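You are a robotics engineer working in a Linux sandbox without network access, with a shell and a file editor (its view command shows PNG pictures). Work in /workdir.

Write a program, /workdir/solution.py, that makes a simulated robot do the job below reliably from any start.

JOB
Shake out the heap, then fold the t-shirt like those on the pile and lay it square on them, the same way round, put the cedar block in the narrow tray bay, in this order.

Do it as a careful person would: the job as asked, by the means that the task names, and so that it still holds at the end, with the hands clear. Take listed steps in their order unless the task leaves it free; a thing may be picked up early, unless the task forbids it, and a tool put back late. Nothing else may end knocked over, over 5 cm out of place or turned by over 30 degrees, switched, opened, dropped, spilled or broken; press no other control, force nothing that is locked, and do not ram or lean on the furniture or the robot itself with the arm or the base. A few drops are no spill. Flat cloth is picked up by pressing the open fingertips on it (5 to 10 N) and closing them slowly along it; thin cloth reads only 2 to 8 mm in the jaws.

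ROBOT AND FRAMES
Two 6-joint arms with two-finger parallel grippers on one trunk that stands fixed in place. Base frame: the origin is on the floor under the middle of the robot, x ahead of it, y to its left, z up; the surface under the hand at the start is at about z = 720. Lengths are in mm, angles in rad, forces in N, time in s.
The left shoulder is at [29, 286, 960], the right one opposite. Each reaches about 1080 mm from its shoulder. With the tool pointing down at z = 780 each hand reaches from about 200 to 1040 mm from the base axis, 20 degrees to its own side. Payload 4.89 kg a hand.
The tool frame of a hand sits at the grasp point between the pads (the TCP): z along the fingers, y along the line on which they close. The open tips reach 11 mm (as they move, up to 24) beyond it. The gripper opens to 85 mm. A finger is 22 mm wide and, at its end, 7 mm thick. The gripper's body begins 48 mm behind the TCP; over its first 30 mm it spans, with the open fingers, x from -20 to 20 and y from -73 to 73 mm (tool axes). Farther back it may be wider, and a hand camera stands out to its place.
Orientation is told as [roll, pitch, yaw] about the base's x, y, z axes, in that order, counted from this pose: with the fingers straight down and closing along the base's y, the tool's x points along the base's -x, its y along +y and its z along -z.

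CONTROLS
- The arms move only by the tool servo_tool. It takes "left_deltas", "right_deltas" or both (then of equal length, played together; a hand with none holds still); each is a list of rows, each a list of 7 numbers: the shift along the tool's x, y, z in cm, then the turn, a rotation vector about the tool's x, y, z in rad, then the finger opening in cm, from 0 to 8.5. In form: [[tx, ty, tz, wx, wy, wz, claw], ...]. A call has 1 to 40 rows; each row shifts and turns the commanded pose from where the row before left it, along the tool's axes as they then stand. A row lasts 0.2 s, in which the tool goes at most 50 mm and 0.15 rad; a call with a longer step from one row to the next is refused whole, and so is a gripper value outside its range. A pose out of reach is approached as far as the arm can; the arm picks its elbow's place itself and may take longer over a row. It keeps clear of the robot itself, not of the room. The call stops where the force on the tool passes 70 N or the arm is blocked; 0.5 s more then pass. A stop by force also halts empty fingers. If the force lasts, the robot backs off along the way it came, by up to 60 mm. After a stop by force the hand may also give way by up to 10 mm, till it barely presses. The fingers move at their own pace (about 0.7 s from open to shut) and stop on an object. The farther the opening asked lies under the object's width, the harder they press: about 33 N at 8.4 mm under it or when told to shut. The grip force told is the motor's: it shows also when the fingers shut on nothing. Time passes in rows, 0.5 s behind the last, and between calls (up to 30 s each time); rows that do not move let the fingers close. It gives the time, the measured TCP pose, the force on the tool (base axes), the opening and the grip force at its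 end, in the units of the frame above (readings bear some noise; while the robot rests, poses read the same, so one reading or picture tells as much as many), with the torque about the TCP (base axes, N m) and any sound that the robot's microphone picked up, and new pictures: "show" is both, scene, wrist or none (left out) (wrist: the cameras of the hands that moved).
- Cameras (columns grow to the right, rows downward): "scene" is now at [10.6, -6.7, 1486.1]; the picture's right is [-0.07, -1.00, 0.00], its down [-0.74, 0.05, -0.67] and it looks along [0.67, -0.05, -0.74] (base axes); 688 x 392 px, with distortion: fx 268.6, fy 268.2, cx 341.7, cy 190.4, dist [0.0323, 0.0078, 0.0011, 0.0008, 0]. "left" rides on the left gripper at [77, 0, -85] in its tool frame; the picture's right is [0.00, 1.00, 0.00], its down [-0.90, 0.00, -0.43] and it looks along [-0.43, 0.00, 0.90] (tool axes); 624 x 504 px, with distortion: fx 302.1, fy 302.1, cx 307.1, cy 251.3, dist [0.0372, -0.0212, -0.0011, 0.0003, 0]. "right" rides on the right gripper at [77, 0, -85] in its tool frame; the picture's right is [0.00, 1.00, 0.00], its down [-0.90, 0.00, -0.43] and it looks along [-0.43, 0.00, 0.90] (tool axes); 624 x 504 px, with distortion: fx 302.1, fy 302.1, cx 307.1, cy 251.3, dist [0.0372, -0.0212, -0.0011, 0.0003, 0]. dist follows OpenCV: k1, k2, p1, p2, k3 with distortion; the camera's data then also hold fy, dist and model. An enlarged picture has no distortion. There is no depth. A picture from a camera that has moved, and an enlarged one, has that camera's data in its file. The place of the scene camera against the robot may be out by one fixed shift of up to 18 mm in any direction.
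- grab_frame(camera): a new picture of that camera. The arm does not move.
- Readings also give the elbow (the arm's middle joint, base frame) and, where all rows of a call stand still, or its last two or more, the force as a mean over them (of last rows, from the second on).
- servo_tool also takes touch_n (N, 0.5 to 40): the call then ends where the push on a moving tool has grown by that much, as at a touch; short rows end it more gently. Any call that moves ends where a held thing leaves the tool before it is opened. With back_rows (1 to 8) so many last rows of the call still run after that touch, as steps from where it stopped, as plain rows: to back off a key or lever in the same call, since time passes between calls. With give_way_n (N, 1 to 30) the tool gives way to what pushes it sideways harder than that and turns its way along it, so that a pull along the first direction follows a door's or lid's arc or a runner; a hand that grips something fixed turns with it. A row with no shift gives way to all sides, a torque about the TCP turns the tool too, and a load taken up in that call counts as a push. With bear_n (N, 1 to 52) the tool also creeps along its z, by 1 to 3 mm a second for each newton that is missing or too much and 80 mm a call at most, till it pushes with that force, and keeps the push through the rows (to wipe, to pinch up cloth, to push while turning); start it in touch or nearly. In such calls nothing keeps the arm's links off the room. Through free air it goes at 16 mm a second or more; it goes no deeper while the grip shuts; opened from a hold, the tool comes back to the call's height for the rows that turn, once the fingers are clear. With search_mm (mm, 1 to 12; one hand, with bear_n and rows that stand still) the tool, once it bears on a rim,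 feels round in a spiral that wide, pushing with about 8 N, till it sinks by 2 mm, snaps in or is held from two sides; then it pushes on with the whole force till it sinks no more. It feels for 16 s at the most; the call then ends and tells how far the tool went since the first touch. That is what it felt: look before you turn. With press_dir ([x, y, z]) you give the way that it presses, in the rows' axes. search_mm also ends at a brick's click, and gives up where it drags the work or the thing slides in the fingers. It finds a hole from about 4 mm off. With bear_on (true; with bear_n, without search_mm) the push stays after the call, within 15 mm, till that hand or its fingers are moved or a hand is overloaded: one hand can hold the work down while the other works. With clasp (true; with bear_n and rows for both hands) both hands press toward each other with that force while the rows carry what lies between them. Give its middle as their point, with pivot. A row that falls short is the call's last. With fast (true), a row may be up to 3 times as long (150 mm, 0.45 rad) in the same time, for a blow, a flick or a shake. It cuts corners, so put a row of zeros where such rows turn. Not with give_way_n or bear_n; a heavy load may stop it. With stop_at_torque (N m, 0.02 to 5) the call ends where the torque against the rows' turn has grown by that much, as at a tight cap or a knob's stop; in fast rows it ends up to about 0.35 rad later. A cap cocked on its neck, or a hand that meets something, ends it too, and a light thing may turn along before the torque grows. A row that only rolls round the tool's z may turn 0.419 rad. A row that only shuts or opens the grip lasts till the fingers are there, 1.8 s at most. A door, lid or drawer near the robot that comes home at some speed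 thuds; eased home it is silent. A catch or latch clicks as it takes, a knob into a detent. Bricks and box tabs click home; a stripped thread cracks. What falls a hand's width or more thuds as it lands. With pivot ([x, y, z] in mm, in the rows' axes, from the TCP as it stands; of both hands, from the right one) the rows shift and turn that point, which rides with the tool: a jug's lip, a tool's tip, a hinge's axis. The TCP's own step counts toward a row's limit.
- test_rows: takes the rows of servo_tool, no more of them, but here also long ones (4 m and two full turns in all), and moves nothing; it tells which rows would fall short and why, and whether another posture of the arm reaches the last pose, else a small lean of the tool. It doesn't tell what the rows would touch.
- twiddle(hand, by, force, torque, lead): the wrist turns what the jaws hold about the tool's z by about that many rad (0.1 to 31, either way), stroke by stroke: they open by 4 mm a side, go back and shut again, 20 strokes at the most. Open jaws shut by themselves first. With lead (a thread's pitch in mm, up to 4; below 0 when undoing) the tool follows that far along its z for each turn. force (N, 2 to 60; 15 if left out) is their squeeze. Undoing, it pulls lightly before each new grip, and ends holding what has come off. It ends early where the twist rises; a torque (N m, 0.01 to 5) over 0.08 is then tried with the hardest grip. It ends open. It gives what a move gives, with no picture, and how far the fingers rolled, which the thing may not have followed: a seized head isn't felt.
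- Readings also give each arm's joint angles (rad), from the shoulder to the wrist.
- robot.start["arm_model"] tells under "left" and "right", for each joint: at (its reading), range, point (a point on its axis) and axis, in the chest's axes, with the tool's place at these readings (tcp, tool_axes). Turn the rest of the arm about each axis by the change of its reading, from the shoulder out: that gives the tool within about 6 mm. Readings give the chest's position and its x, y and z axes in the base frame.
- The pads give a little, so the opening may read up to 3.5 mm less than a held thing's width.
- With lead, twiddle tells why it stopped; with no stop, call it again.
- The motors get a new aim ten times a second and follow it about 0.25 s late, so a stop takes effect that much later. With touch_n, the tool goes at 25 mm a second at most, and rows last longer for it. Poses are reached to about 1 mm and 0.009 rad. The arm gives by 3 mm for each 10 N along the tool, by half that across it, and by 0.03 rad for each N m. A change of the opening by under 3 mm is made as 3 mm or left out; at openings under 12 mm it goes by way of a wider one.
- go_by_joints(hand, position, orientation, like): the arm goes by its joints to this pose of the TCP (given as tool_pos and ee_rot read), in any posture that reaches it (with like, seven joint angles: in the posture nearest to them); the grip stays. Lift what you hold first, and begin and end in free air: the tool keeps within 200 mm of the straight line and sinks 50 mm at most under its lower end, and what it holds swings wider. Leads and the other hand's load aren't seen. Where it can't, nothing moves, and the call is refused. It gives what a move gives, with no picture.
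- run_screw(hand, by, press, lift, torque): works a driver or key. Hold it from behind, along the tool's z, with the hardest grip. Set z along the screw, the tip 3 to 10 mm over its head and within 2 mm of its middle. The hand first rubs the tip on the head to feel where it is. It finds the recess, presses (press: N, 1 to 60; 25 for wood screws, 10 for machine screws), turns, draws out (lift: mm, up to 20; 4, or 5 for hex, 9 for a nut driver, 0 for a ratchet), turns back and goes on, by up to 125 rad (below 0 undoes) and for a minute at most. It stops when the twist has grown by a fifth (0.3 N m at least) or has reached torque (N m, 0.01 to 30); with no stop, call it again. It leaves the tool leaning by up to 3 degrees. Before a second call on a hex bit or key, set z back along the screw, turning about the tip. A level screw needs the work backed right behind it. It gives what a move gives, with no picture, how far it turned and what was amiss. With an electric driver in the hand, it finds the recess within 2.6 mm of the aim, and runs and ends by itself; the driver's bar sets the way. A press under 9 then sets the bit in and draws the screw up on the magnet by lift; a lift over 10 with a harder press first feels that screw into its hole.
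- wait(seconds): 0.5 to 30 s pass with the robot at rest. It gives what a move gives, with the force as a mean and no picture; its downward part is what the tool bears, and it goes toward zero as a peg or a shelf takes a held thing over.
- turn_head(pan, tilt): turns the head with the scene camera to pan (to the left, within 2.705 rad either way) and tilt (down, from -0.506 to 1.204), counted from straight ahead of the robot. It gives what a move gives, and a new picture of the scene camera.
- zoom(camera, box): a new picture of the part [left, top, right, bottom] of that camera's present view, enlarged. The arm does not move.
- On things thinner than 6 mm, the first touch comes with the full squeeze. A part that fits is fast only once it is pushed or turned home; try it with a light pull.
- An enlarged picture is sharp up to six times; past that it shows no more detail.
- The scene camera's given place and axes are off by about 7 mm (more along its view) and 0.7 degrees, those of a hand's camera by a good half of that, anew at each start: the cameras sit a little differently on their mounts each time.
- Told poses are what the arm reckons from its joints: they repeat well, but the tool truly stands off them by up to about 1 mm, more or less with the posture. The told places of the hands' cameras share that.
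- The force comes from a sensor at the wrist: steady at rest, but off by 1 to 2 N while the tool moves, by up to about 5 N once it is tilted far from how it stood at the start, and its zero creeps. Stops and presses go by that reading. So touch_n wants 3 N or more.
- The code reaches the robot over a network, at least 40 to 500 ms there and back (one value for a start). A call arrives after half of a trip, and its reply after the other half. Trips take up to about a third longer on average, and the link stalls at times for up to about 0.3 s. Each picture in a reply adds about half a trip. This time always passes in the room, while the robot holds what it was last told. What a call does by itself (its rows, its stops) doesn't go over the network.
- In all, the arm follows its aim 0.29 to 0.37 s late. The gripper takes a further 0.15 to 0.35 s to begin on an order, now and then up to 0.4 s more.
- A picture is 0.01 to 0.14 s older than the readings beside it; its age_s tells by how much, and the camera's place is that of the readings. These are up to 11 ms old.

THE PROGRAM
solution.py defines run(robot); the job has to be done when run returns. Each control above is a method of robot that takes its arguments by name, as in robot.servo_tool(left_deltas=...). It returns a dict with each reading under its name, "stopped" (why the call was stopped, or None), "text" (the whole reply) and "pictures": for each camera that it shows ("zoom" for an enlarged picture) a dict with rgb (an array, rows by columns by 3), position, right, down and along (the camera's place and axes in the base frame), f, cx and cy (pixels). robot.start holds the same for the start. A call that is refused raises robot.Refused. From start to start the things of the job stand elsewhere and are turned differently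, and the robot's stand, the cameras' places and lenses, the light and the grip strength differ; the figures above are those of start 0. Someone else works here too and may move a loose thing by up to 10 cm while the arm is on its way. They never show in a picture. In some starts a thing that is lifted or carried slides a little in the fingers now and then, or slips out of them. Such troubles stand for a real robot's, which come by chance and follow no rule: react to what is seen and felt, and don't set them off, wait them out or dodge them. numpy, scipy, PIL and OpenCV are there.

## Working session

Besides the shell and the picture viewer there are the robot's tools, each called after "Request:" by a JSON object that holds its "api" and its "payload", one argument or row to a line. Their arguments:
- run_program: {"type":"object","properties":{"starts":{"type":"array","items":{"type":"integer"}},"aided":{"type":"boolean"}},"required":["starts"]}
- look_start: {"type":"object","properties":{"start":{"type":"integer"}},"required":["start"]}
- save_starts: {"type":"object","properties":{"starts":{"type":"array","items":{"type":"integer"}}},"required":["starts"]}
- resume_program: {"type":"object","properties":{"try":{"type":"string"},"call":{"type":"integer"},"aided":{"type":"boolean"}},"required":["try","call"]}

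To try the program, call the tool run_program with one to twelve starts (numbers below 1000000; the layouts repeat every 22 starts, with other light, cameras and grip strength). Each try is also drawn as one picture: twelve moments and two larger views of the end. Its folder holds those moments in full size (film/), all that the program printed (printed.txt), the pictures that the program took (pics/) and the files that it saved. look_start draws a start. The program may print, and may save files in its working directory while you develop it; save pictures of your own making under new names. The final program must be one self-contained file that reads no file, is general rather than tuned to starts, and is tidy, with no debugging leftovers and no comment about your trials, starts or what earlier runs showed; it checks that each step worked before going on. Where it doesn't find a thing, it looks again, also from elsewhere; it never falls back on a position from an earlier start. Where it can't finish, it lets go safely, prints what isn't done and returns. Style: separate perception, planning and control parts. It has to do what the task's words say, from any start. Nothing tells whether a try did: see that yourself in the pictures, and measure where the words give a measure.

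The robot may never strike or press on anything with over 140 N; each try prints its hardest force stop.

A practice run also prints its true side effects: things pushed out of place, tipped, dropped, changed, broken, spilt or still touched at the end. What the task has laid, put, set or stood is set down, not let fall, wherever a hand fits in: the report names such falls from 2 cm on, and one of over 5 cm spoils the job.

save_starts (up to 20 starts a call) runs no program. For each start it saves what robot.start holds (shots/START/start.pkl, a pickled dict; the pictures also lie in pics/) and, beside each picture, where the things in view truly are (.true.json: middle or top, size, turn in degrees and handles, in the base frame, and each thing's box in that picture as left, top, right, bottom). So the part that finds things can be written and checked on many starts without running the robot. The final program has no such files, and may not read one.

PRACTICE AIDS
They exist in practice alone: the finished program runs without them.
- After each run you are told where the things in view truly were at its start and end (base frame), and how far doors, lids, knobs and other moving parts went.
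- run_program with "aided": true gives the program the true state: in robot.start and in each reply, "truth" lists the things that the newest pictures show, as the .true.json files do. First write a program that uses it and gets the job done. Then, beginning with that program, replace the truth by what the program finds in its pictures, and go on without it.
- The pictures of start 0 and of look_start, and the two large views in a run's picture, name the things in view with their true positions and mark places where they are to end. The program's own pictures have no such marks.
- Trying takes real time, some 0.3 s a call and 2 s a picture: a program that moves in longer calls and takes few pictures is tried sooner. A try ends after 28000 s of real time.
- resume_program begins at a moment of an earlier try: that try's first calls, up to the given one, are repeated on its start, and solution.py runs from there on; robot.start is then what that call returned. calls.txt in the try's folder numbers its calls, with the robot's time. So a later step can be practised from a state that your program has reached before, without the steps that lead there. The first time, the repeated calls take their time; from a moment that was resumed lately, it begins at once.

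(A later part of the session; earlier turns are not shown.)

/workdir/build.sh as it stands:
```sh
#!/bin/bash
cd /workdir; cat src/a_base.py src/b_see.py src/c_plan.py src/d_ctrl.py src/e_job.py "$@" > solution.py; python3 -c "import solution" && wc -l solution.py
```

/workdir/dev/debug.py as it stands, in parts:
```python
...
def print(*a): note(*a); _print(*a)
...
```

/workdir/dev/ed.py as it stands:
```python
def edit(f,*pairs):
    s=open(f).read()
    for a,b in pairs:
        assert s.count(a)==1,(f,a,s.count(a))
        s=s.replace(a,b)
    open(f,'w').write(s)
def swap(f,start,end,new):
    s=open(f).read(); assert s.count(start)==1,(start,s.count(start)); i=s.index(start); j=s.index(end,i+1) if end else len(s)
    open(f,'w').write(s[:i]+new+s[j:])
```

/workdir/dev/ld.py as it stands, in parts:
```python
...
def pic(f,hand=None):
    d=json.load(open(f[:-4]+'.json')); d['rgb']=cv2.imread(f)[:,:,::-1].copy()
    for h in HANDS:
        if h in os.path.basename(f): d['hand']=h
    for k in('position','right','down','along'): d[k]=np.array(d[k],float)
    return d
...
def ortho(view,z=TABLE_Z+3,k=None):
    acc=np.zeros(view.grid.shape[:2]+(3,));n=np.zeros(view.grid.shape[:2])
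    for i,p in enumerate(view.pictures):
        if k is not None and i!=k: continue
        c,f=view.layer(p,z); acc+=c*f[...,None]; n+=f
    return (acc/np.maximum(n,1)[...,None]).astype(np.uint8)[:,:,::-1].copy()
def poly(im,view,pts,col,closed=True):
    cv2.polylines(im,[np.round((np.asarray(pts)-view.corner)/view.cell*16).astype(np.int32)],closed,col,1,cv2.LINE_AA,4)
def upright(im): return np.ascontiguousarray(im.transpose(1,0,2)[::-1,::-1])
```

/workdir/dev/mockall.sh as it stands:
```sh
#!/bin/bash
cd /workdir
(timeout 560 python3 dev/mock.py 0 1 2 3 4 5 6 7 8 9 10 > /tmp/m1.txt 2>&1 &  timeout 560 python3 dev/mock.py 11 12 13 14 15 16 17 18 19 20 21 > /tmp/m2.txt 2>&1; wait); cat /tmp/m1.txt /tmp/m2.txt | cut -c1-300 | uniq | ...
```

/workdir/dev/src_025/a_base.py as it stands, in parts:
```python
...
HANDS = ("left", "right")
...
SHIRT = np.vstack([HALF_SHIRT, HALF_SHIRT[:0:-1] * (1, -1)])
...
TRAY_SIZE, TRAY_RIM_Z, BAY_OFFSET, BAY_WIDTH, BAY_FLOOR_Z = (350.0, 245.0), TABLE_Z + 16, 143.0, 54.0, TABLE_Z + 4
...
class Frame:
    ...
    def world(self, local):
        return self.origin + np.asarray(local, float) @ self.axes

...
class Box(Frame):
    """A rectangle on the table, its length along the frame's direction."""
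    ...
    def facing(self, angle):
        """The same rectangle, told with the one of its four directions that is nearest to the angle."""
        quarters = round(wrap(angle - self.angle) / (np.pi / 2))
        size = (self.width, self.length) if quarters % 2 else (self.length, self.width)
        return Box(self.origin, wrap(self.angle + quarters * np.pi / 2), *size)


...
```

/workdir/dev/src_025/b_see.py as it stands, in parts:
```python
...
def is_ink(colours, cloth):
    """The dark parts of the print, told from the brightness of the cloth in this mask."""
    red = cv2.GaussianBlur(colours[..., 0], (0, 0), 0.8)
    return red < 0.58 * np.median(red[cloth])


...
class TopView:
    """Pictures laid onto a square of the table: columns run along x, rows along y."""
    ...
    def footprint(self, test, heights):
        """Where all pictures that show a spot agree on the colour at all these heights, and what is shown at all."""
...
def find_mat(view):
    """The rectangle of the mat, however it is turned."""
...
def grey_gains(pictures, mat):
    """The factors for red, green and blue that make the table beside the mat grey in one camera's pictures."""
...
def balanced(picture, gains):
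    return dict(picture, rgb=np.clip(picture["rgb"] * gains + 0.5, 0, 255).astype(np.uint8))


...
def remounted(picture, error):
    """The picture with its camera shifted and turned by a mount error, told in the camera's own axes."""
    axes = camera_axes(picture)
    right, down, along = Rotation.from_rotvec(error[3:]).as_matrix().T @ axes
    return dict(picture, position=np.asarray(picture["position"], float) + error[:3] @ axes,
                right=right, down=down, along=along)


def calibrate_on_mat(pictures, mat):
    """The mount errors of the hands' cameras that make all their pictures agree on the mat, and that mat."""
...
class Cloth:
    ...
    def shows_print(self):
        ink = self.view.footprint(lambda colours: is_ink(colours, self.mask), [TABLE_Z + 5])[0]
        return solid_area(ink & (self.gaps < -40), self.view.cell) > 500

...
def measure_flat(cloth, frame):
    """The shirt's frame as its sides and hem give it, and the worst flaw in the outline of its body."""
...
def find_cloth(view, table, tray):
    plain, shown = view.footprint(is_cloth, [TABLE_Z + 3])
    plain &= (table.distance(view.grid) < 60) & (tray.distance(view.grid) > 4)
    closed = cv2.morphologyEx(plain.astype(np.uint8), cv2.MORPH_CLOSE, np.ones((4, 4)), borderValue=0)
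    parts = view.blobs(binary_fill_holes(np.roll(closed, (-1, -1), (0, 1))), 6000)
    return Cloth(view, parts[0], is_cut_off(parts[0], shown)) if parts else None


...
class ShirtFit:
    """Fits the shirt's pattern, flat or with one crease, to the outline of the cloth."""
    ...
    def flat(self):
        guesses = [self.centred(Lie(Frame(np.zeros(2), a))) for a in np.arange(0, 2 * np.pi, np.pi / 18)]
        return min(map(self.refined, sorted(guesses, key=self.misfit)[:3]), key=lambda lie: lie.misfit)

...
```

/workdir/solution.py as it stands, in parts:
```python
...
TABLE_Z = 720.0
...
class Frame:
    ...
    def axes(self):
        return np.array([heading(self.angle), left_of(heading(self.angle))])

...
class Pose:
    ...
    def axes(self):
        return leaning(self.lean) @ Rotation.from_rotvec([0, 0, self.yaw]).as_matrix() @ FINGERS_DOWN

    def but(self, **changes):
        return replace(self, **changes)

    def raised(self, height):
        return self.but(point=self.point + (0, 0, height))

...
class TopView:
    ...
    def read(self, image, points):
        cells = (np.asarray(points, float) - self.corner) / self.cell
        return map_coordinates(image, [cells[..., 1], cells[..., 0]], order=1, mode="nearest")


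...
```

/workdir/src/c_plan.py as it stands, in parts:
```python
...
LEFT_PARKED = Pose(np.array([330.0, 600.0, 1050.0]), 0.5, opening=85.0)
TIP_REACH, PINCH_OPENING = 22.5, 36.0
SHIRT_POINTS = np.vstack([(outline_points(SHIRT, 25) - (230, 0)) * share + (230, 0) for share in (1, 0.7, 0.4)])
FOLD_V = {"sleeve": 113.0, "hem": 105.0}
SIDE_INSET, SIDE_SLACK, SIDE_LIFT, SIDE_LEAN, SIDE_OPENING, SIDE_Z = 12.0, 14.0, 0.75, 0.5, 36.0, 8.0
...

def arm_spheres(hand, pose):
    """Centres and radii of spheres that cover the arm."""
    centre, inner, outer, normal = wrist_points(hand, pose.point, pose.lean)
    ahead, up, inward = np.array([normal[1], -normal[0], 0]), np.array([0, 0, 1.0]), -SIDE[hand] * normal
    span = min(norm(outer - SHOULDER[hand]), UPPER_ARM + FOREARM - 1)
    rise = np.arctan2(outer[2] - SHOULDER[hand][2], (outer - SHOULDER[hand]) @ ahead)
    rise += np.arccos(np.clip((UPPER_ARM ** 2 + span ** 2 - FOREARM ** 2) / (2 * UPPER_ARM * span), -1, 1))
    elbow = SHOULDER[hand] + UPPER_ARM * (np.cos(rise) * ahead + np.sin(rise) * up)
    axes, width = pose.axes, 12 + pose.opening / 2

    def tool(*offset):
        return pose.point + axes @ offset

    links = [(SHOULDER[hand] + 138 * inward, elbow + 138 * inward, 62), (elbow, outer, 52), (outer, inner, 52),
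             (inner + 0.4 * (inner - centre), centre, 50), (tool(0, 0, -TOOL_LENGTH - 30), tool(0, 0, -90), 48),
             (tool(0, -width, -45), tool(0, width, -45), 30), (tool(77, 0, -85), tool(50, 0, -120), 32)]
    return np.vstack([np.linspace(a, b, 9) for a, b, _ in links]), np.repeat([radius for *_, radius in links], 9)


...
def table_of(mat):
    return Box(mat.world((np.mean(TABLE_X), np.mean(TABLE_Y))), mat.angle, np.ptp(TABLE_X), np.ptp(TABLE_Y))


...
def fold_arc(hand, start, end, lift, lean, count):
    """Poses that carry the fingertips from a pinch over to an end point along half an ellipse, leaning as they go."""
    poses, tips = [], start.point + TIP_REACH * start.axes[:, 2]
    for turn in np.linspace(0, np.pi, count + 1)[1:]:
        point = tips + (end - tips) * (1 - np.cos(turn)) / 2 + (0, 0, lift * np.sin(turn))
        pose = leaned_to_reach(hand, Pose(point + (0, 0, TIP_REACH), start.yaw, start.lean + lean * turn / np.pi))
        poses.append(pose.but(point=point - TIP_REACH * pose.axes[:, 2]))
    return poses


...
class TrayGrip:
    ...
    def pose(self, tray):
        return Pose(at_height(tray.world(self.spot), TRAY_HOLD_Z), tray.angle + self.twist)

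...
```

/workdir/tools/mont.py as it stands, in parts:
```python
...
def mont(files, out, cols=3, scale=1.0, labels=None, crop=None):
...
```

```bash
cd /workdir; sed -n 44,54p dev/mock.py | cut -c1-420; cat >> dev/mockhooks.py <<'E'
if 'ARC' in __import__('os').environ:
    _psf2=plan_side_fold
    def plan_side_fold(spots,out):
        r=_psf2(spots,out)
        if r:
            print(); print({k:(v[0].round(),round(v[1])) for k,v in spots.items()})
            for leg in [r[0]]+r[1][2::3]:
                print({h:(p.point.round().tolist(),round(p.yaw,2),p.lean.round(2).tolist(),(arm_spheres(h,p)[0][:,2]-arm_spheres(h,p)[1]-720).reshape(7,9).min(1).round().tolist()[4:]) for h,p in leg.items()})
        return r
E
ARC=1 python3 dev/mock.py 3 | cut -c1-260
```

```text
                if (v:=280-norm(wrist_points(h,P[h].point,P[h].lean)[0]-SHOULDER[h]))>0: s.flag(h[0]+' near',v)
                nrm=wrist_points(h,P[h].point,P[h].lean)[3]
                roll=np.arctan2(-(s.R[h][:,0]@nrm),s.R[h][:,1]@nrm)
                if abs(roll)>2.95: s.flag(h[0]+' roll',abs(roll))
                if (v:=abs(s.R[h][:,2]@nrm))>.93: s.flag(h[0]+' singular',v)
                c,rad=arm_spheres(h,P[h]); L=s.mat.local(c[:,:2])
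                if (v:=(720-c[:,2]+rad)[table_of(s.mat).distance(c[:,:2])<20].max(initial=-99))>0: s.flag(h[0]+' table',v)
                if (v:=(TABLE_Y[0]-L[:,1]+rad).max())>-5: s.flag(h[0]+' wall',v)
                if (v:=(L[:,0]+rad-TABLE_X[1]).max())>-15: s.flag(h[0]+' backwall',v)
                if (v:=np.minimum(L[:,0]+rad-215,c[:,2]+rad-1478).max())>-3 and (v:=5-shelf_gap(h,P[h].point,P[h].lean,s.mat))>0: s.flag(h[0]+' shelf',v)
                tip=s.p[h]+22*s.R[h][:,2]
   cal [np.float64(1.0), np.float64(0.6)] [ 0.2 -0. ]
   side (44, [0.1, 0.0])
{'sleeve': (array([920., 404.]), 135), 'hem': (array([604., 316.]), 55)}
{'right': ([607.0, 316.0, 743.0], np.float64(-0.0), [0.1, -0.0], [65.0, 38.0, 68.0]), 'left': ([920.0, 404.0, 742.0], np.float64(-0.0), [0.0, -0.0], [64.0, 38.0, 76.0])}
{'right': ([606.0, 299.0, 773.0], np.float64(-0.0), [0.1, 0.12], [94.0, 66.0, 98.0]), 'left': ([920.0, 363.0, 815.0], np.float64(-0.0), [0.0, 0.12], [137.0, 108.0, 148.0])}
{'right': ([605.0, 262.0, 787.0], np.float64(-0.0), [0.1, 0.25], [106.0, 78.0, 110.0]), 'left': ([920.0, 270.0, 847.0], np.float64(-0.0), [0.0, 0.25], [167.0, 138.0, 178.0])}
{'right': ([603.0, 226.0, 777.0], np.float64(-0.0), [0.1, 0.37], [92.0, 64.0, 96.0]), 'left': ([919.0, 177.0, 820.0], np.float64(-0.0), [0.07, 0.36], [136.0, 108.0, 142.0])}
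{'right': ([602.0, 209.0, 748.0], np.float64(-0.0), [0.1, 0.5], [58.0, 31.0, 62.0]), 'left': ([917.0, 137.0, 748.0], np.float64(-0.0), [0.16, 0.45], [60.0, 33.0, 60.0])}
   side (35, [0.3, 0.08])
{'sleeve': (array([918., -92.]), 135), 'hem': (array([605.,  -5.]), 72)}
{'left': ([606.0, -5.0, 745.0], np.float64(-0.0), [0.3, -0.0], [63.0, 38.0, 51.0]), 'right': ([920.0, -92.0, 743.0], np.float64(-0.0), [0.07, -0.0], [65.0, 38.0, 70.0])}
{'left': ([605.0, 17.0, 783.0], np.float64(-0.0), [0.3, -0.13], [101.0, 75.0, 89.0]), 'right': ([918.0, -54.0, 816.0], np.float64(-0.0), [0.16, -0.01], [137.0, 110.0, 135.0])}
{'left': ([603.0, 66.0, 800.0], np.float64(-0.0), [0.3, -0.25], [116.0, 89.0, 105.0]), 'right': ([913.0, 35.0, 847.0], np.float64(-0.0), [0.35, 0.04], [163.0, 139.0, 148.0])}
{'left': ([600.0, 114.0, 785.0], np.float64(-0.0), [0.3, -0.38], [97.0, 71.0, 87.0]), 'right': ([907.0, 123.0, 817.0], np.float64(-0.0), [0.56, 0.16], [124.0, 103.0, 95.0])}
{'left': ([599.0, 136.0, 747.0], np.float64(-0.0), [0.3, -0.5], [54.0, 29.0, 44.0]), 'right': ([903.0, 158.0, 743.0], np.float64(-0.0), [0.79, 0.29], [35.0, 20.0, -6.0])}
   packet [735. 149.] 0 pile [ 671. -196.] 28 price 0 [(826, 0.4), (758, 0.4)]
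3 t=339 cpu=18 last ['find'] 41 {'fold_side:r table': 6.06, 'slide_tray:overhang': 72.53} blk [-142.    0.] tray [0. 0.]
```

```bash
cd /workdir; python3 - <<'E'
exec(open('dev/ed.py').read())
edit('src/c_plan.py',
("TIP_REACH, PINCH_OPENING = 22.5, 36.0\n","TIP_REACH, PINCH_OPENING = 22.5, 36.0\nCAMERA_PLACE, CAMERA_RADIUS = np.array([77.0, 0.0, -85.0]), 32.0\n"),
("(tool(77, 0, -85), tool(50, 0, -120), 32)]","(tool(*CAMERA_PLACE), tool(50, 0, -120), CAMERA_RADIUS)]"),
("        poses.append(pose.but(point=point - TIP_REACH * pose.axes[:, 2]))\n","        poses.append(off_table(pose.but(point=point - TIP_REACH * pose.axes[:, 2])))\n"),
("def arm_spheres(hand, pose):",'''def off_table(pose):
    """The pose, raised by as much as keeps the hand's camera clear of the table."""
    return pose.raised(max(TABLE_Z + CAMERA_RADIUS - (pose.point + pose.axes @ CAMERA_PLACE)[2], 0))


def arm_spheres(hand, pose):'''))
E
./build.sh; dev/mockall.sh | grep -v "side" | cut -c1-150; python3 dev/mock.py 3 18 | cut -c1-200; ./build.sh; awk 'length>135' solution.py | wc -l; python3 -m pyflakes solution.py 2>&1 | head
```

```text
2071 solution.py
0 t=306 cpu=18 last ['find'] 36 {'slide_tray:overhang': 60.47} blk [-143.   -0.] tray [-0. -0.]
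1 t=306 cpu=14 last ['find'] 36 {'lay_away:r tray': 6.6, 'slide_tray:overhang': 107.62} blk [-144.   -0.] tray [ 0. -1.]
2 t=329 cpu=15 last ['find'] 39 {'slide_tray:overhang': 93.42} blk [-143.   -0.] tray [-0. -0.]
4 t=307 cpu=18 last ['find'] 36 {'slide_tray:overhang': 99.61} blk [-143.   -1.] tray [-1. -1.]
5 t=309 cpu=17 last ['find'] 36 {} blk [-143.   -0.] tray [-1.  0.]
6 t=310 cpu=13 last ['find'] 36 {'slide_tray:overhang': 99.93} blk [-143.   -1.] tray [ 1. -1.]
7 t=313 cpu=19 last ['find'] 36 {'slide_tray:overhang': 46.32} blk [-144.    0.] tray [-1. -1.]
8 t=321 cpu=17 last ['find'] 39 {'slide_tray:overhang': 74.77} blk [-142.   -0.] tray [-0.  0.]
9 t=324 cpu=17 last ['find'] 39 {'slide_tray:overhang': 56.14} blk [-143.    0.] tray [-0. -0.]
10 t=320 cpu=17 last ['find'] 39 {'slide_tray:overhang': 69.6} blk [-142.    0.] tray [-1. -0.]
11 t=307 cpu=18 last ['find'] 36 {'slide_tray:overhang': 115.5} blk [-144.   -2.] tray [ 1. -1.]
12 t=323 cpu=18 last ['find'] 39 {} blk [-143.    0.] tray [-1. -1.]
13 t=318 cpu=17 last ['find'] 36 {'slide_tray:overhang': 125.31} blk [-144.   -0.] tray [ 0. -2.]
14 t=323 cpu=15 last ['find'] 39 {'slide_tray:overhang': 80.27} blk [-143.   -0.] tray [-0. -0.]
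15 t=309 cpu=17 last ['find'] 36 {'slide_tray:overhang': 112.39} blk [-142.   40.] tray [-0.  0.]
16 t=322 cpu=19 last ['find'] 39 {'slide_tray:overhang': 49.13} blk [-143.    0.] tray [-0. -0.]
17 t=319 cpu=18 last ['find'] 36 {'slide_tray:overhang': 45.84} blk [-143.   -0.] tray [-0. -0.]
18 t=340 cpu=19 last ['find'] 41 {'slide_tray:overhang': 73.93} blk [-142.    0.] tray [ 0. -0.]
19 t=323 cpu=16 last ['find'] 39 {'slide_tray:overhang': 66.1} blk [-143.    0.] tray [-0. -0.]
20 t=313 cpu=17 last ['find'] 36 {'slide_tray:overhang': 48.58} blk [-144.   -0.] tray [-0. -0.]
spreading goes on after: the shirt hangs the wrong way round
21 t=463 cpu=20 last ['find'] 55 {'slide_tray:overhang': 82.76} blk [-143.  -55.] tray [ 0. -0.]
   cal [np.float64(1.0), np.float64(0.6)] [ 0.2 -0. ]
   side (44, [0.1, 0.0])   side (36, [0.3, 0.08])   packet [735. 149.] 0 pile [ 671. -196.] 28 price 0 [(826, 0.4), (758, 0.4)]
3 t=340 cpu=16 last ['find'] 41 {'fold_side:r table': 0.0, 'slide_tray:overhang': 72.53} blk [-142.    0.] tray [0. 0.]
   cal [np.float64(2.0), np.float64(1.4)] [-0.2  0.1]
   side (35, [0.15, 0.0])   side (32, [0.3, 0.09])   packet [742. 127.] 0 pile [ 682. -233.] 34 price 0 [(846, 0.4), (763, 0.4)]
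18 t=340 cpu=17 last ['find'] 41 {'slide_tray:overhang': 73.93} blk [-142.    0.] tray [ 0. -0.]
2071 solution.py
4
python3.13: No module named pyflakes
```

Request:
{"api": "run_program", "payload": {
  "starts": [84,85,77,79,81,82,83,86,88,89,95,97],
  "aided": false
}}

```text
start 84: the program ran to its end; ended at 448 s after 197 calls; force stops 0; side effects: none; picture: runs/026_start84/film.png
truly, at the start (base frame, mm): pink t-shirt middle [795.0, 129.0, 755.0], its own corners (two of the hem, then the upper outer ends) [[800.0, 210.0, 722.0], [818.0, 134.0, 721.0], [697.0, 112.0, 721.0], [868.0, 190.0, 723.0]], the middle of its top edge [742.0, 38.0, 721.0], 17% lying open; cedar block middle [622.0, 400.0, 731.0], turned -106.0 degrees; narrow tray bay top [638.0, -345.0, 724.0], turned -76.0 degrees; folded pink t-shirt middle [801.0, -300.0, 755.0], turned -75.0 degrees; white clothes tray middle [778.0, -310.0, 728.0], turned -76.0 degrees; folded black t-shirt middle [811.0, -297.0, 734.0], turned -77.0 degrees
truly, at the end (base frame, mm): pink t-shirt middle [804.0, -303.0, 783.0], its own corners (two of the hem, then the upper outer ends) [[868.0, -235.0, 767.0], [878.0, -335.0, 772.0], [882.0, -343.0, 774.0], [869.0, -308.0, 789.0]], the middle of its top edge [924.0, -264.0, 751.0], 27% lying open; cedar block middle [640.0, -344.0, 735.0], turned -77.0 degrees; narrow tray bay top [637.0, -345.0, 724.0], turned -77.0 degrees; folded pink t-shirt middle [800.0, -303.0, 755.0], turned -76.0 degrees; white clothes tray middle [777.0, -312.0, 728.0], turned -77.0 degrees
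the block is tried again after: the fingers met something on the way down to the block

start 85: the program ran to its end; ended at 389 s after 172 calls; force stops 0; side effects: none; picture: runs/026_start85/film.png
truly, at the start (base frame, mm): pink t-shirt middle [775.0, 147.0, 755.0], its own corners (two of the hem, then the upper outer ends) [[770.0, 66.0, 722.0], [752.0, 142.0, 721.0], [873.0, 164.0, 721.0], [702.0, 86.0, 723.0]], the middle of its top edge [828.0, 238.0, 721.0], 17% lying open; cedar block middle [621.0, 396.0, 731.0], turned -84.0 degrees; narrow tray bay top [615.0, -340.0, 724.0], turned -94.0 degrees; folded pink t-shirt middle [784.0, -347.0, 755.0], turned -93.0 degrees; white clothes tray middle [758.0, -349.0, 728.0], turned -94.0 degrees; folded black t-shirt middle [790.0, -354.0, 734.0], turned -94.0 degrees
truly, at the end (base frame, mm): pink t-shirt middle [782.0, -342.0, 782.0], its own corners (two of the hem, then the upper outer ends) [[875.0, -287.0, 767.0], [849.0, -408.0, 767.0], [795.0, -362.0, 777.0], [788.0, -329.0, 785.0]], the middle of its top edge [909.0, -345.0, 764.0], 27% lying open; cedar block middle [618.0, -338.0, 735.0], turned -94.0 degrees; narrow tray bay top [618.0, -339.0, 724.0], turned -94.0 degrees; folded pink t-shirt middle [787.0, -347.0, 755.0], turned -93.0 degrees; white clothes tray middle [762.0, -348.0, 728.0], turned -94.0 degrees

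start 77: the program ran to its end; ended at 351 s after 149 calls; force stops 0; side effects: none; picture: runs/026_start77/film.png
truly, at the start (base frame, mm): pink t-shirt middle [656.0, 15.0, 755.0], its own corners (two of the hem, then the upper outer ends) [[710.0, -45.0, 722.0], [644.0, -4.0, 721.0], [714.0, 97.0, 721.0], [648.0, -79.0, 723.0]], the middle of its top edge [629.0, 117.0, 721.0], 17% lying open; cedar block middle [401.0, 81.0, 731.0], turned -53.0 degrees; narrow tray bay top [886.0, -391.0, 724.0], turned -40.0 degrees
truly, at the end (base frame, mm): pink t-shirt middle [989.0, -263.0, 779.0], its own corners (two of the hem, then the upper outer ends) [[1001.0, -147.0, 771.0], [1090.0, -237.0, 774.0], [1037.0, -236.0, 787.0], [957.0, -207.0, 776.0]], the middle of its top edge [1062.0, -157.0, 762.0], 29% lying open; cedar block middle [890.0, -390.0, 735.0], turned -39.0 degrees; narrow tray bay top [891.0, -392.0, 724.0], turned -40.0 degrees

start 79: the program ran to its end; ended at 1135 s after 451 calls; force stops 0; side effects: none; picture: runs/026_start79/film.png
truly, at the start (base frame, mm): pink t-shirt middle [683.0, 17.0, 755.0], its own corners (two of the hem, then the upper outer ends) [[629.0, 77.0, 722.0], [696.0, 37.0, 721.0], [625.0, -64.0, 721.0], [692.0, 111.0, 723.0]], the middle of its top edge [710.0, -85.0, 721.0], 17% lying open; cedar block middle [441.0, 79.0, 731.0], turned -33.0 degrees; narrow tray bay top [904.0, -387.0, 724.0], turned -59.0 degrees
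truly, at the end (base frame, mm): pink t-shirt middle [1041.0, -302.0, 779.0], its own corners (two of the hem, then the upper outer ends) [[1089.0, -207.0, 771.0], [1150.0, -304.0, 770.0], [1057.0, -303.0, 774.0], [1042.0, -290.0, 773.0]], the middle of its top edge [1153.0, -226.0, 762.0], 30% lying open; cedar block middle [907.0, -387.0, 735.0], turned -58.0 degrees; narrow tray bay top [908.0, -388.0, 724.0], turned -58.0 degrees
this attempt at the shirt ends: it does not lie neatly on the pile (sticking out)

start 81: the program ran to its end; ended at 420 s after 164 calls; force stops 0; side effects: none; picture: runs/026_start81/film.png
truly, at the start (base frame, mm): pink t-shirt middle [718.0, -18.0, 755.0], its own corners (two of the hem, then the upper outer ends) [[665.0, 42.0, 722.0], [731.0, 1.0, 721.0], [661.0, -100.0, 721.0], [727.0, 76.0, 723.0]], the middle of its top edge [745.0, -120.0, 721.0], 17% lying open; cedar block middle [456.0, 26.0, 731.0], turned -81.0 degrees; narrow tray bay top [971.0, -474.0, 724.0], turned -42.0 degrees
truly, at the end (base frame, mm): pink t-shirt middle [1073.0, -347.0, 782.0], its own corners (two of the hem, then the upper outer ends) [[1074.0, -240.0, 783.0], [1172.0, -319.0, 775.0], [1088.0, -327.0, 784.0], [1043.0, -360.0, 776.0]], the middle of its top edge [1149.0, -251.0, 769.0], 28% lying open; cedar block middle [940.0, -441.0, 735.0], turned -42.0 degrees; narrow tray bay top [971.0, -469.0, 724.0], turned -41.0 degrees

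start 82: the program ran to its end; ended at 362 s after 161 calls; force stops 0; side effects: none; picture: runs/026_start82/film.png
truly, at the start (base frame, mm): pink t-shirt middle [725.0, 97.0, 755.0], its own corners (two of the hem, then the upper outer ends) [[720.0, 16.0, 722.0], [702.0, 92.0, 721.0], [823.0, 114.0, 721.0], [652.0, 36.0, 723.0]], the middle of its top edge [778.0, 188.0, 721.0], 17% lying open; cedar block middle [600.0, 364.0, 731.0], turned -89.0 degrees; narrow tray bay top [617.0, -360.0, 724.0], turned -86.0 degrees; folded pink t-shirt middle [785.0, -345.0, 755.0], turned -86.0 degrees; folded black t-shirt middle [795.0, -345.0, 734.0], turned -87.0 degrees; white clothes tray middle [760.0, -350.0, 728.0], turned -86.0 degrees
truly, at the end (base frame, mm): pink t-shirt middle [775.0, -343.0, 782.0], its own corners (two of the hem, then the upper outer ends) [[865.0, -268.0, 767.0], [863.0, -387.0, 774.0], [784.0, -390.0, 782.0], [800.0, -294.0, 786.0]], the middle of its top edge [900.0, -319.0, 769.0], 26% lying open; cedar block middle [623.0, -355.0, 735.0], turned -87.0 degrees; narrow tray bay top [619.0, -357.0, 724.0], turned -87.0 degrees; folded pink t-shirt middle [787.0, -344.0, 755.0], turned -86.0 degrees; white clothes tray middle [762.0, -349.0, 728.0], turned -87.0 degrees

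start 83: the program ran to its end; ended at 489 s after 209 calls; force stops 0; side effects: none; picture: runs/026_start83/film.png
truly, at the start (base frame, mm): pink t-shirt middle [793.0, -157.0, 755.0], its own corners (two of the hem, then the upper outer ends) [[712.0, -152.0, 722.0], [788.0, -134.0, 721.0], [809.0, -256.0, 721.0], [733.0, -84.0, 723.0]], the middle of its top edge [885.0, -209.0, 722.0], 17% lying open; cedar block middle [501.0, 318.0, 731.0], turned -75.0 degrees; narrow tray bay top [497.0, -442.0, 724.0], turned -91.0 degrees; folded pink t-shirt middle [666.0, -440.0, 755.0], turned -90.0 degrees; folded black t-shirt middle [672.0, -444.0, 734.0], turned -91.0 degrees; white clothes tray middle [641.0, -443.0, 728.0], turned -91.0 degrees
truly, at the end (base frame, mm): pink t-shirt middle [648.0, -442.0, 780.0], its own corners (two of the hem, then the upper outer ends) [[738.0, -369.0, 773.0], [747.0, -499.0, 772.0], [672.0, -504.0, 774.0], [679.0, -479.0, 778.0]], the middle of its top edge [776.0, -439.0, 767.0], 26% lying open; cedar block middle [501.0, -441.0, 735.0], turned -91.0 degrees; narrow tray bay top [499.0, -442.0, 724.0], turned -91.0 degrees; folded pink t-shirt middle [668.0, -442.0, 755.0], turned -90.0 degrees; white clothes tray middle [643.0, -445.0, 728.0], turned -91.0 degrees; folded black t-shirt middle [674.0, -446.0, 734.0], turned -92.0 degrees
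spreading goes on after: what was held slipped out of the fingers

start 86: the program ran to its end; ended at 452 s after 203 calls; force stops 0; side effects: none; picture: runs/026_start86/film.png
truly, at the start (base frame, mm): pink t-shirt middle [842.0, -203.0, 755.0], its own corners (two of the hem, then the upper outer ends) [[761.0, -197.0, 722.0], [838.0, -180.0, 721.0], [856.0, -302.0, 721.0], [783.0, -129.0, 723.0]], the middle of its top edge [933.0, -258.0, 722.0], 17% lying open; cedar block middle [521.0, 281.0, 731.0], turned -106.0 degrees; narrow tray bay top [529.0, -479.0, 724.0], turned -100.0 degrees; folded pink t-shirt middle [696.0, -505.0, 755.0], turned -100.0 degrees; white clothes tray middle [670.0, -504.0, 728.0], turned -100.0 degrees; folded black t-shirt middle [701.0, -518.0, 734.0], turned -101.0 degrees
truly, at the end (base frame, mm): pink t-shirt middle [682.0, -498.0, 779.0], its own corners (two of the hem, then the upper outer ends) [[799.0, -460.0, 770.0], [775.0, -569.0, 775.0], [731.0, -523.0, 790.0], [683.0, -504.0, 771.0]], the middle of its top edge [790.0, -516.0, 772.0], 27% lying open; cedar block middle [533.0, -479.0, 735.0], turned -100.0 degrees; narrow tray bay top [533.0, -480.0, 724.0], turned -101.0 degrees; folded pink t-shirt middle [699.0, -507.0, 755.0], turned -100.0 degrees; white clothes tray middle [674.0, -506.0, 728.0], turned -101.0 degrees; folded black t-shirt middle [705.0, -520.0, 734.0], turned -101.0 degrees

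start 88: the program ran to its end; ended at 4239 s after 1712 calls; force stops 0; side effects: none; picture: runs/026_start88/film.png
truly, at the start (base frame, mm): pink t-shirt middle [695.0, 29.0, 755.0], its own corners (two of the hem, then the upper outer ends) [[700.0, 110.0, 722.0], [718.0, 34.0, 721.0], [597.0, 12.0, 721.0], [768.0, 90.0, 723.0]], the middle of its top edge [642.0, -62.0, 721.0], 17% lying open; cedar block middle [540.0, 277.0, 731.0], turned -103.0 degrees; narrow tray bay top [566.0, -317.0, 724.0], turned -112.0 degrees; folded pink t-shirt middle [724.0, -376.0, 755.0], turned -111.0 degrees; white clothes tray middle [699.0, -370.0, 728.0], turned -112.0 degrees; folded black t-shirt middle [729.0, -382.0, 734.0], turned -112.0 degrees
truly, at the end (base frame, mm): pink t-shirt middle [900.0, -4.0, 732.0], its own corners (two of the hem, then the upper outer ends) [[719.0, 37.0, 726.0], [943.0, 279.0, 726.0], [862.0, 154.0, 727.0], [878.0, -277.0, 727.0]], the middle of its top edge [894.0, -62.0, 743.0], 39% lying open; cedar block middle [540.0, 277.0, 731.0], turned -103.0 degrees; narrow tray bay top [566.0, -317.0, 724.0], turned -112.0 degrees; folded pink t-shirt middle [724.0, -376.0, 755.0], turned -111.0 degrees; white clothes tray middle [699.0, -370.0, 728.0], turned -112.0 degrees; folded black t-shirt middle [729.0, -382.0, 734.0], turned -112.0 degrees
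this attempt at the shirt ends: the shirt could not be spread flat
this attempt at the shirt ends: the shirt could not be spread flat
this attempt at the shirt ends: the shirt could not be spread flat
this attempt at the shirt ends: the shirt could not be spread flat
not done: shaking out, folding and stacking the shirt and putting the block in the narrow bay (no attempt brought the shirt onto the pile)

start 89: the program ran to its end; ended at 448 s after 173 calls; force stops 0; side effects: none; picture: runs/026_start89/film.png
truly, at the start (base frame, mm): pink t-shirt middle [718.0, 52.0, 755.0], its own corners (two of the hem, then the upper outer ends) [[665.0, 112.0, 722.0], [731.0, 72.0, 721.0], [661.0, -29.0, 721.0], [727.0, 147.0, 723.0]], the middle of its top edge [745.0, -50.0, 721.0], 17% lying open; cedar block middle [428.0, 141.0, 731.0], turned -16.0 degrees; narrow tray bay top [870.0, -337.0, 724.0], turned -50.0 degrees
truly, at the end (base frame, mm): pink t-shirt middle [985.0, -232.0, 779.0], its own corners (two of the hem, then the upper outer ends) [[1006.0, -129.0, 783.0], [1110.0, -255.0, 775.0], [1032.0, -213.0, 791.0], [1028.0, -197.0, 776.0]], the middle of its top edge [1069.0, -140.0, 767.0], 29% lying open; cedar block middle [876.0, -339.0, 735.0], turned -49.0 degrees; narrow tray bay top [876.0, -338.0, 724.0], turned -49.0 degrees

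start 95: the program ran to its end; ended at 394 s after 164 calls; force stops 0; side effects: none; picture: runs/026_start95/film.png
truly, at the start (base frame, mm): pink t-shirt middle [873.0, -202.0, 755.0], its own corners (two of the hem, then the upper outer ends) [[793.0, -195.0, 722.0], [869.0, -179.0, 721.0], [886.0, -301.0, 721.0], [815.0, -127.0, 723.0]], the middle of its top edge [964.0, -257.0, 722.0], 17% lying open; cedar block middle [538.0, 309.0, 731.0], turned -67.0 degrees; narrow tray bay top [537.0, -489.0, 724.0], turned -93.0 degrees; folded pink t-shirt middle [706.0, -494.0, 755.0], turned -92.0 degrees; white clothes tray middle [681.0, -496.0, 728.0], turned -93.0 degrees; folded black t-shirt middle [712.0, -501.0, 734.0], turned -94.0 degrees
truly, at the end (base frame, mm): pink t-shirt middle [700.0, -502.0, 782.0], its own corners (two of the hem, then the upper outer ends) [[812.0, -456.0, 771.0], [776.0, -556.0, 770.0], [714.0, -567.0, 777.0], [740.0, -513.0, 774.0]], the middle of its top edge [822.0, -501.0, 767.0], 27% lying open; cedar block middle [542.0, -492.0, 735.0], turned -93.0 degrees; narrow tray bay top [539.0, -491.0, 724.0], turned -93.0 degrees; folded pink t-shirt middle [708.0, -498.0, 755.0], turned -93.0 degrees; white clothes tray middle [683.0, -500.0, 728.0], turned -93.0 degrees; folded black t-shirt middle [714.0, -505.0, 734.0], turned -94.0 degrees

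start 97: the program ran to its end; ended at 351 s after 162 calls; force stops 0; side effects: none; picture: runs/026_start97/film.png
truly, at the start (base frame, mm): pink t-shirt middle [725.0, 97.0, 755.0], its own corners (two of the hem, then the upper outer ends) [[720.0, 16.0, 722.0], [702.0, 92.0, 721.0], [823.0, 114.0, 721.0], [652.0, 36.0, 723.0]], the middle of its top edge [778.0, 188.0, 721.0], 17% lying open; cedar block middle [584.0, 314.0, 731.0], turned -57.0 degrees; narrow tray bay top [608.0, -334.0, 724.0], turned -89.0 degrees; folded pink t-shirt middle [776.0, -329.0, 755.0], turned -89.0 degrees; folded black t-shirt middle [784.0, -332.0, 734.0], turned -90.0 degrees; white clothes tray middle [751.0, -332.0, 728.0], turned -89.0 degrees
truly, at the end (base frame, mm): pink t-shirt middle [773.0, -335.0, 781.0], its own corners (two of the hem, then the upper outer ends) [[868.0, -288.0, 774.0], [859.0, -414.0, 775.0], [797.0, -405.0, 776.0], [801.0, -288.0, 788.0]], the middle of its top edge [900.0, -327.0, 760.0], 28% lying open; cedar block middle [608.0, -334.0, 735.0], turned -90.0 degrees; narrow tray bay top [608.0, -334.0, 724.0], turned -90.0 degrees; folded pink t-shirt middle [777.0, -330.0, 755.0], turned -89.0 degrees; white clothes tray middle [752.0, -333.0, 728.0], turned -90.0 degrees; folded black t-shirt middle [783.0, -334.0, 734.0], turned -91.0 degrees
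```

```bash
cd /workdir; cp solution.py dev/solution_026.py; rm -rf dev/src_026; cp -r src dev/src_026; A="84:637,-345,-77 85:618,-339,-94 77:891,-392,-40 79:908,-388,-58 81:971,-469,-41 82:619,-357,-87 83:499,-442,-91 86:533,-480,-101 89:876,-338,-49 95:539,-491,-93 97:608,-334,-90"; python3 dev/final.py 026 $A & python3 dev/ends.py 026 4 $A; wait; cp v/l.png v/ends026.png; ls runs/026_start88/pics | grep png | tr '\n' ' ' | sed 's/.png//g' | cut -c1-1500; ls -la --time-style=full-iso runs/026_start*/film.png | awk '{print $7,$9}'
```

```text
84 edges 4 size 4 out 8 print 22 creases 6
85 edges 7 size 7 out 10 print 15 creases 31
77 edges 9 size 13 out 4 print 10 creases 1
79 edges 10 size 16 out 7 print 13 creases 7
81 edges 9 size 7 out 4 print 6 creases 61
82 edges 8 size 4 out 9 print 5 creases 9
83 edges 13 size 10 out 5 print 10 creases 87
86 edges 19 size 11 out 3 print 20 creases 113
89 edges 17 size 31 out 7 print 4 creases 24
95 edges 3 size 3 out 5 print 5 creases 18
97 edges 10 size 5 out 7 print 14 creases 6
000_left 000_right 000_scene 002_left 003_right 006_left 007_right 009_left 010_right 013_right 014_scene 017_left 018_right 029_left 044_right 060_left 061_right 079_left 080_right 091_scene 092_zoom 098_left 099_right 1000_left 1014_left 1015_right 1024_left 1037_left 1038_right 1054_left 1066_right 1078_left 1079_right 1088_left 109_scene 1100_left 1101_right 110_zoom 1110_left 1123_left 1124_right 1133_left 1145_left 1146_right 1155_right 1168_left 1169_right 116_left 1178_right 117_right 1191_left 1192_right 1201_right 1214_left 1215_right 1225_right 1238_left 1239_right 1248_left 1260_left 1261_right 1274_left 1275_right 1285_right 1297_left 1298_right 1307_left 1320_left 1321_right 132_left 1330_left 133_right 1344_left 1345_right 1354_left 1366_left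 1367_right 1376_left 1388_left 1389_right 1398_left 1411_left 1412_right 1421_left 1433_left 1434_right 1443_left 1455_left 1456_right 145_left 1469_left 1470_right 1478_scene 1479_zoom 1484_left 1485_right 1493_scene 1494_zoom 1499_left 1500_right 1513_left 1514_right 1523_left 1536_left 1537_right 1546_left 1558_left 1559_right 1569_left 1581_left 1582_right 1591_left 159_left 1604_left 1605_right 160_right 1613_scene 1614_zoom 1619_left 1620_right 1629_left 1641_left 1642_right 1651_left 1663_left 1664_right 1677_left 1678_right 1687_right 1701_left 1702_right 170_left 1711_right 1723_left 1724_right 1733_left 1745_left 1746_right 1755_right 1767_left 1768_right 1777_left 185_left 186_right 197_left 212_left 213_right 2
00:00:00.000000000 runs/026_start77/film.png
00:00:00.000000000 runs/026_start79/film.png
00:00:00.000000000 runs/026_start81/film.png
00:00:00.000000000 runs/026_start82/film.png
00:00:00.000000000 runs/026_start83/film.png
00:00:00.000000000 runs/026_start84/film.png
00:00:00.000000000 runs/026_start85/film.png
00:00:00.000000000 runs/026_start86/film.png
00:00:00.000000000 runs/026_start88/film.png
00:00:00.000000000 runs/026_start89/film.png
00:00:00.000000000 runs/026_start95/film.png
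00:00:00.000000000 runs/026_start97/film.png
```

View /workdir/runs/026_start88/film.png

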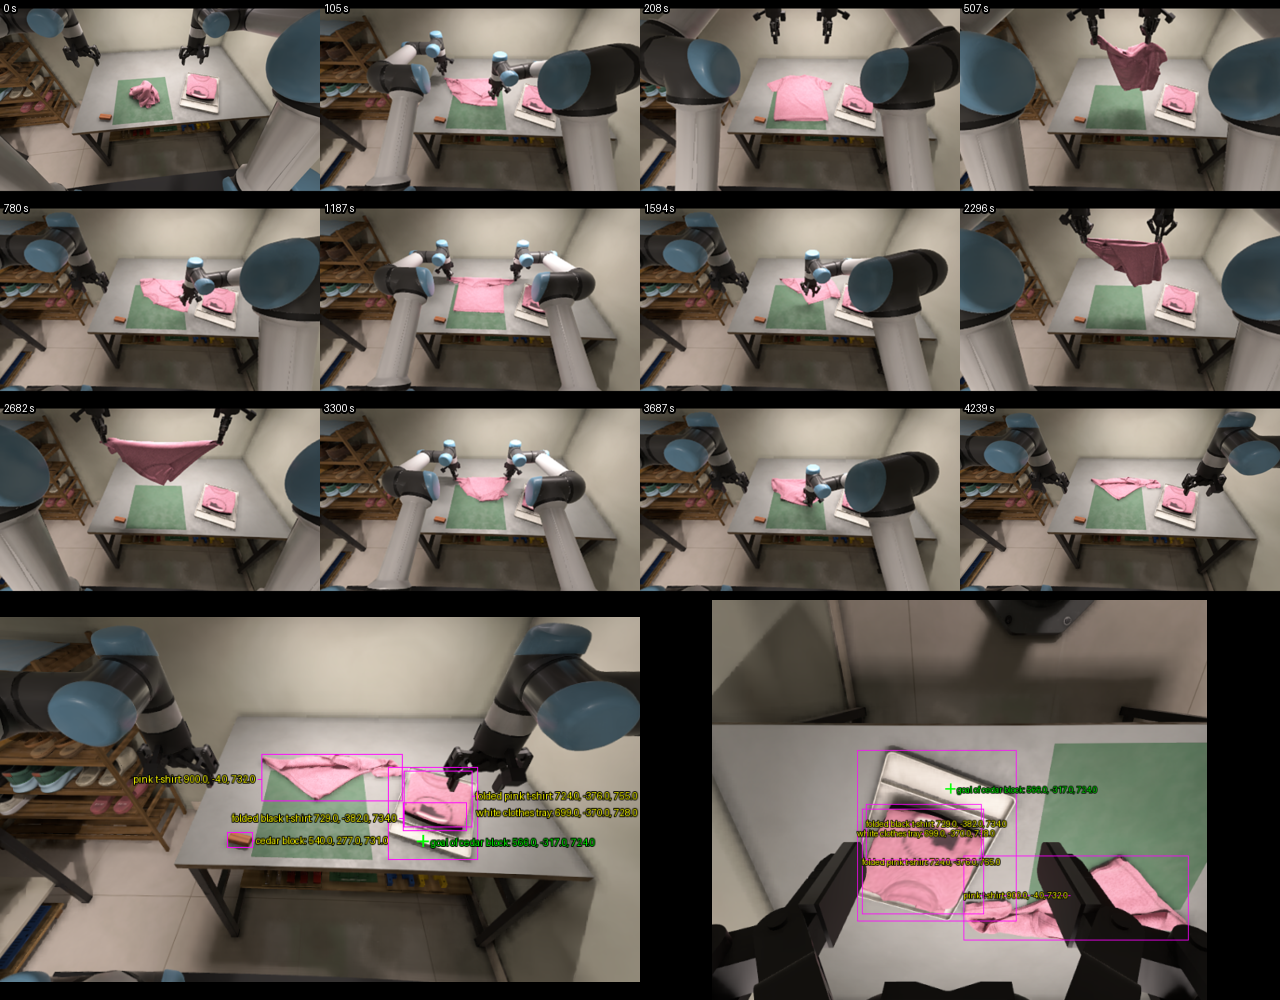

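```bash
cd /workdir; cat > dev/why.py <<'E'
exec(open('dev/ld.py').read())
D='runs/026_start88/pics'
def P_(k,h):
    p=pic(f'{D}/{k:03d}_{h}.png'); p.setdefault('f',p.get('fx')); return p
cal=[P_(2,'left'),P_(3,'right'),P_(6,'left'),P_(7,'right'),P_(9,'left'),P_(10,'right')]
mat=find_mat(TopView(cal[:2],(700,0),500,3.0)).facing(0.0)
gains={h:grey_gains([p for p in cal if p['hand']==h],mat) for h in HANDS}; print(gains,mat)
cal=[balanced(p,gains[p['hand']]) for p in cal]
err,mat=calibrate_on_mat(cal,mat)
tray=Box(np.array([699.,-370]),np.radians(-22),*TRAY_SIZE); ims=[];labs=[]
for k in (98,116,1484,1499,1619):
    ps=[balanced(remounted(p,err[p['hand']]),gains[p['hand']]) for p in (P_(k,'left'),P_(k+1,'right'))]
    v=TopView(ps,(760,20),400); c=find_cloth(v,table_of(mat),tray); fl=ShirtFit(c).flat()
    ink=v.footprint(lambda col:is_ink(col,c.mask),[TABLE_Z+5])[0]
    print(k,'area',c.area,'misfit %.2f'%fl.misfit,'ang %.2f'%fl.frame.angle,'print',c.shows_print(),'flaw %.0f'%measure_flat(c,fl.frame)[1],c.cut_off)
    im=ortho(v); poly(im,v,c.outline,(0,255,255)); poly(im,v,fl.frame.world(SHIRT),(255,0,0)); im[ink&(c.gaps<-40)]=(0,0,0)
    ims.append(upright(im)); labs.append(str(k))
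mont(ims,'v/l.png',3,1.0,labs)
E
timeout 100 python3 dev/why.py
```

```text
{'left': array([1.        , 1.06666667, 1.10526316]), 'right': array([1.        , 0.98198198, 0.98412698])} Box(origin=array([686.        ,  48.99998474]), angle=np.float64(0.0), length=389.99993896484375, width=359.99993896484375)
98 area 90912.0 misfit 2.03 ang 6.12 print False flaw 132 False
116 area 146592.0 misfit 0.31 ang 3.18 print False flaw 16 False
1484 area 89208.0 misfit 2.15 ang 3.14 print False flaw 152 False
1499 area 139744.0 misfit 0.44 ang 3.17 print False flaw 70 False
1619 area 103708.0 misfit 1.51 ang 3.13 print False flaw 181 False
```

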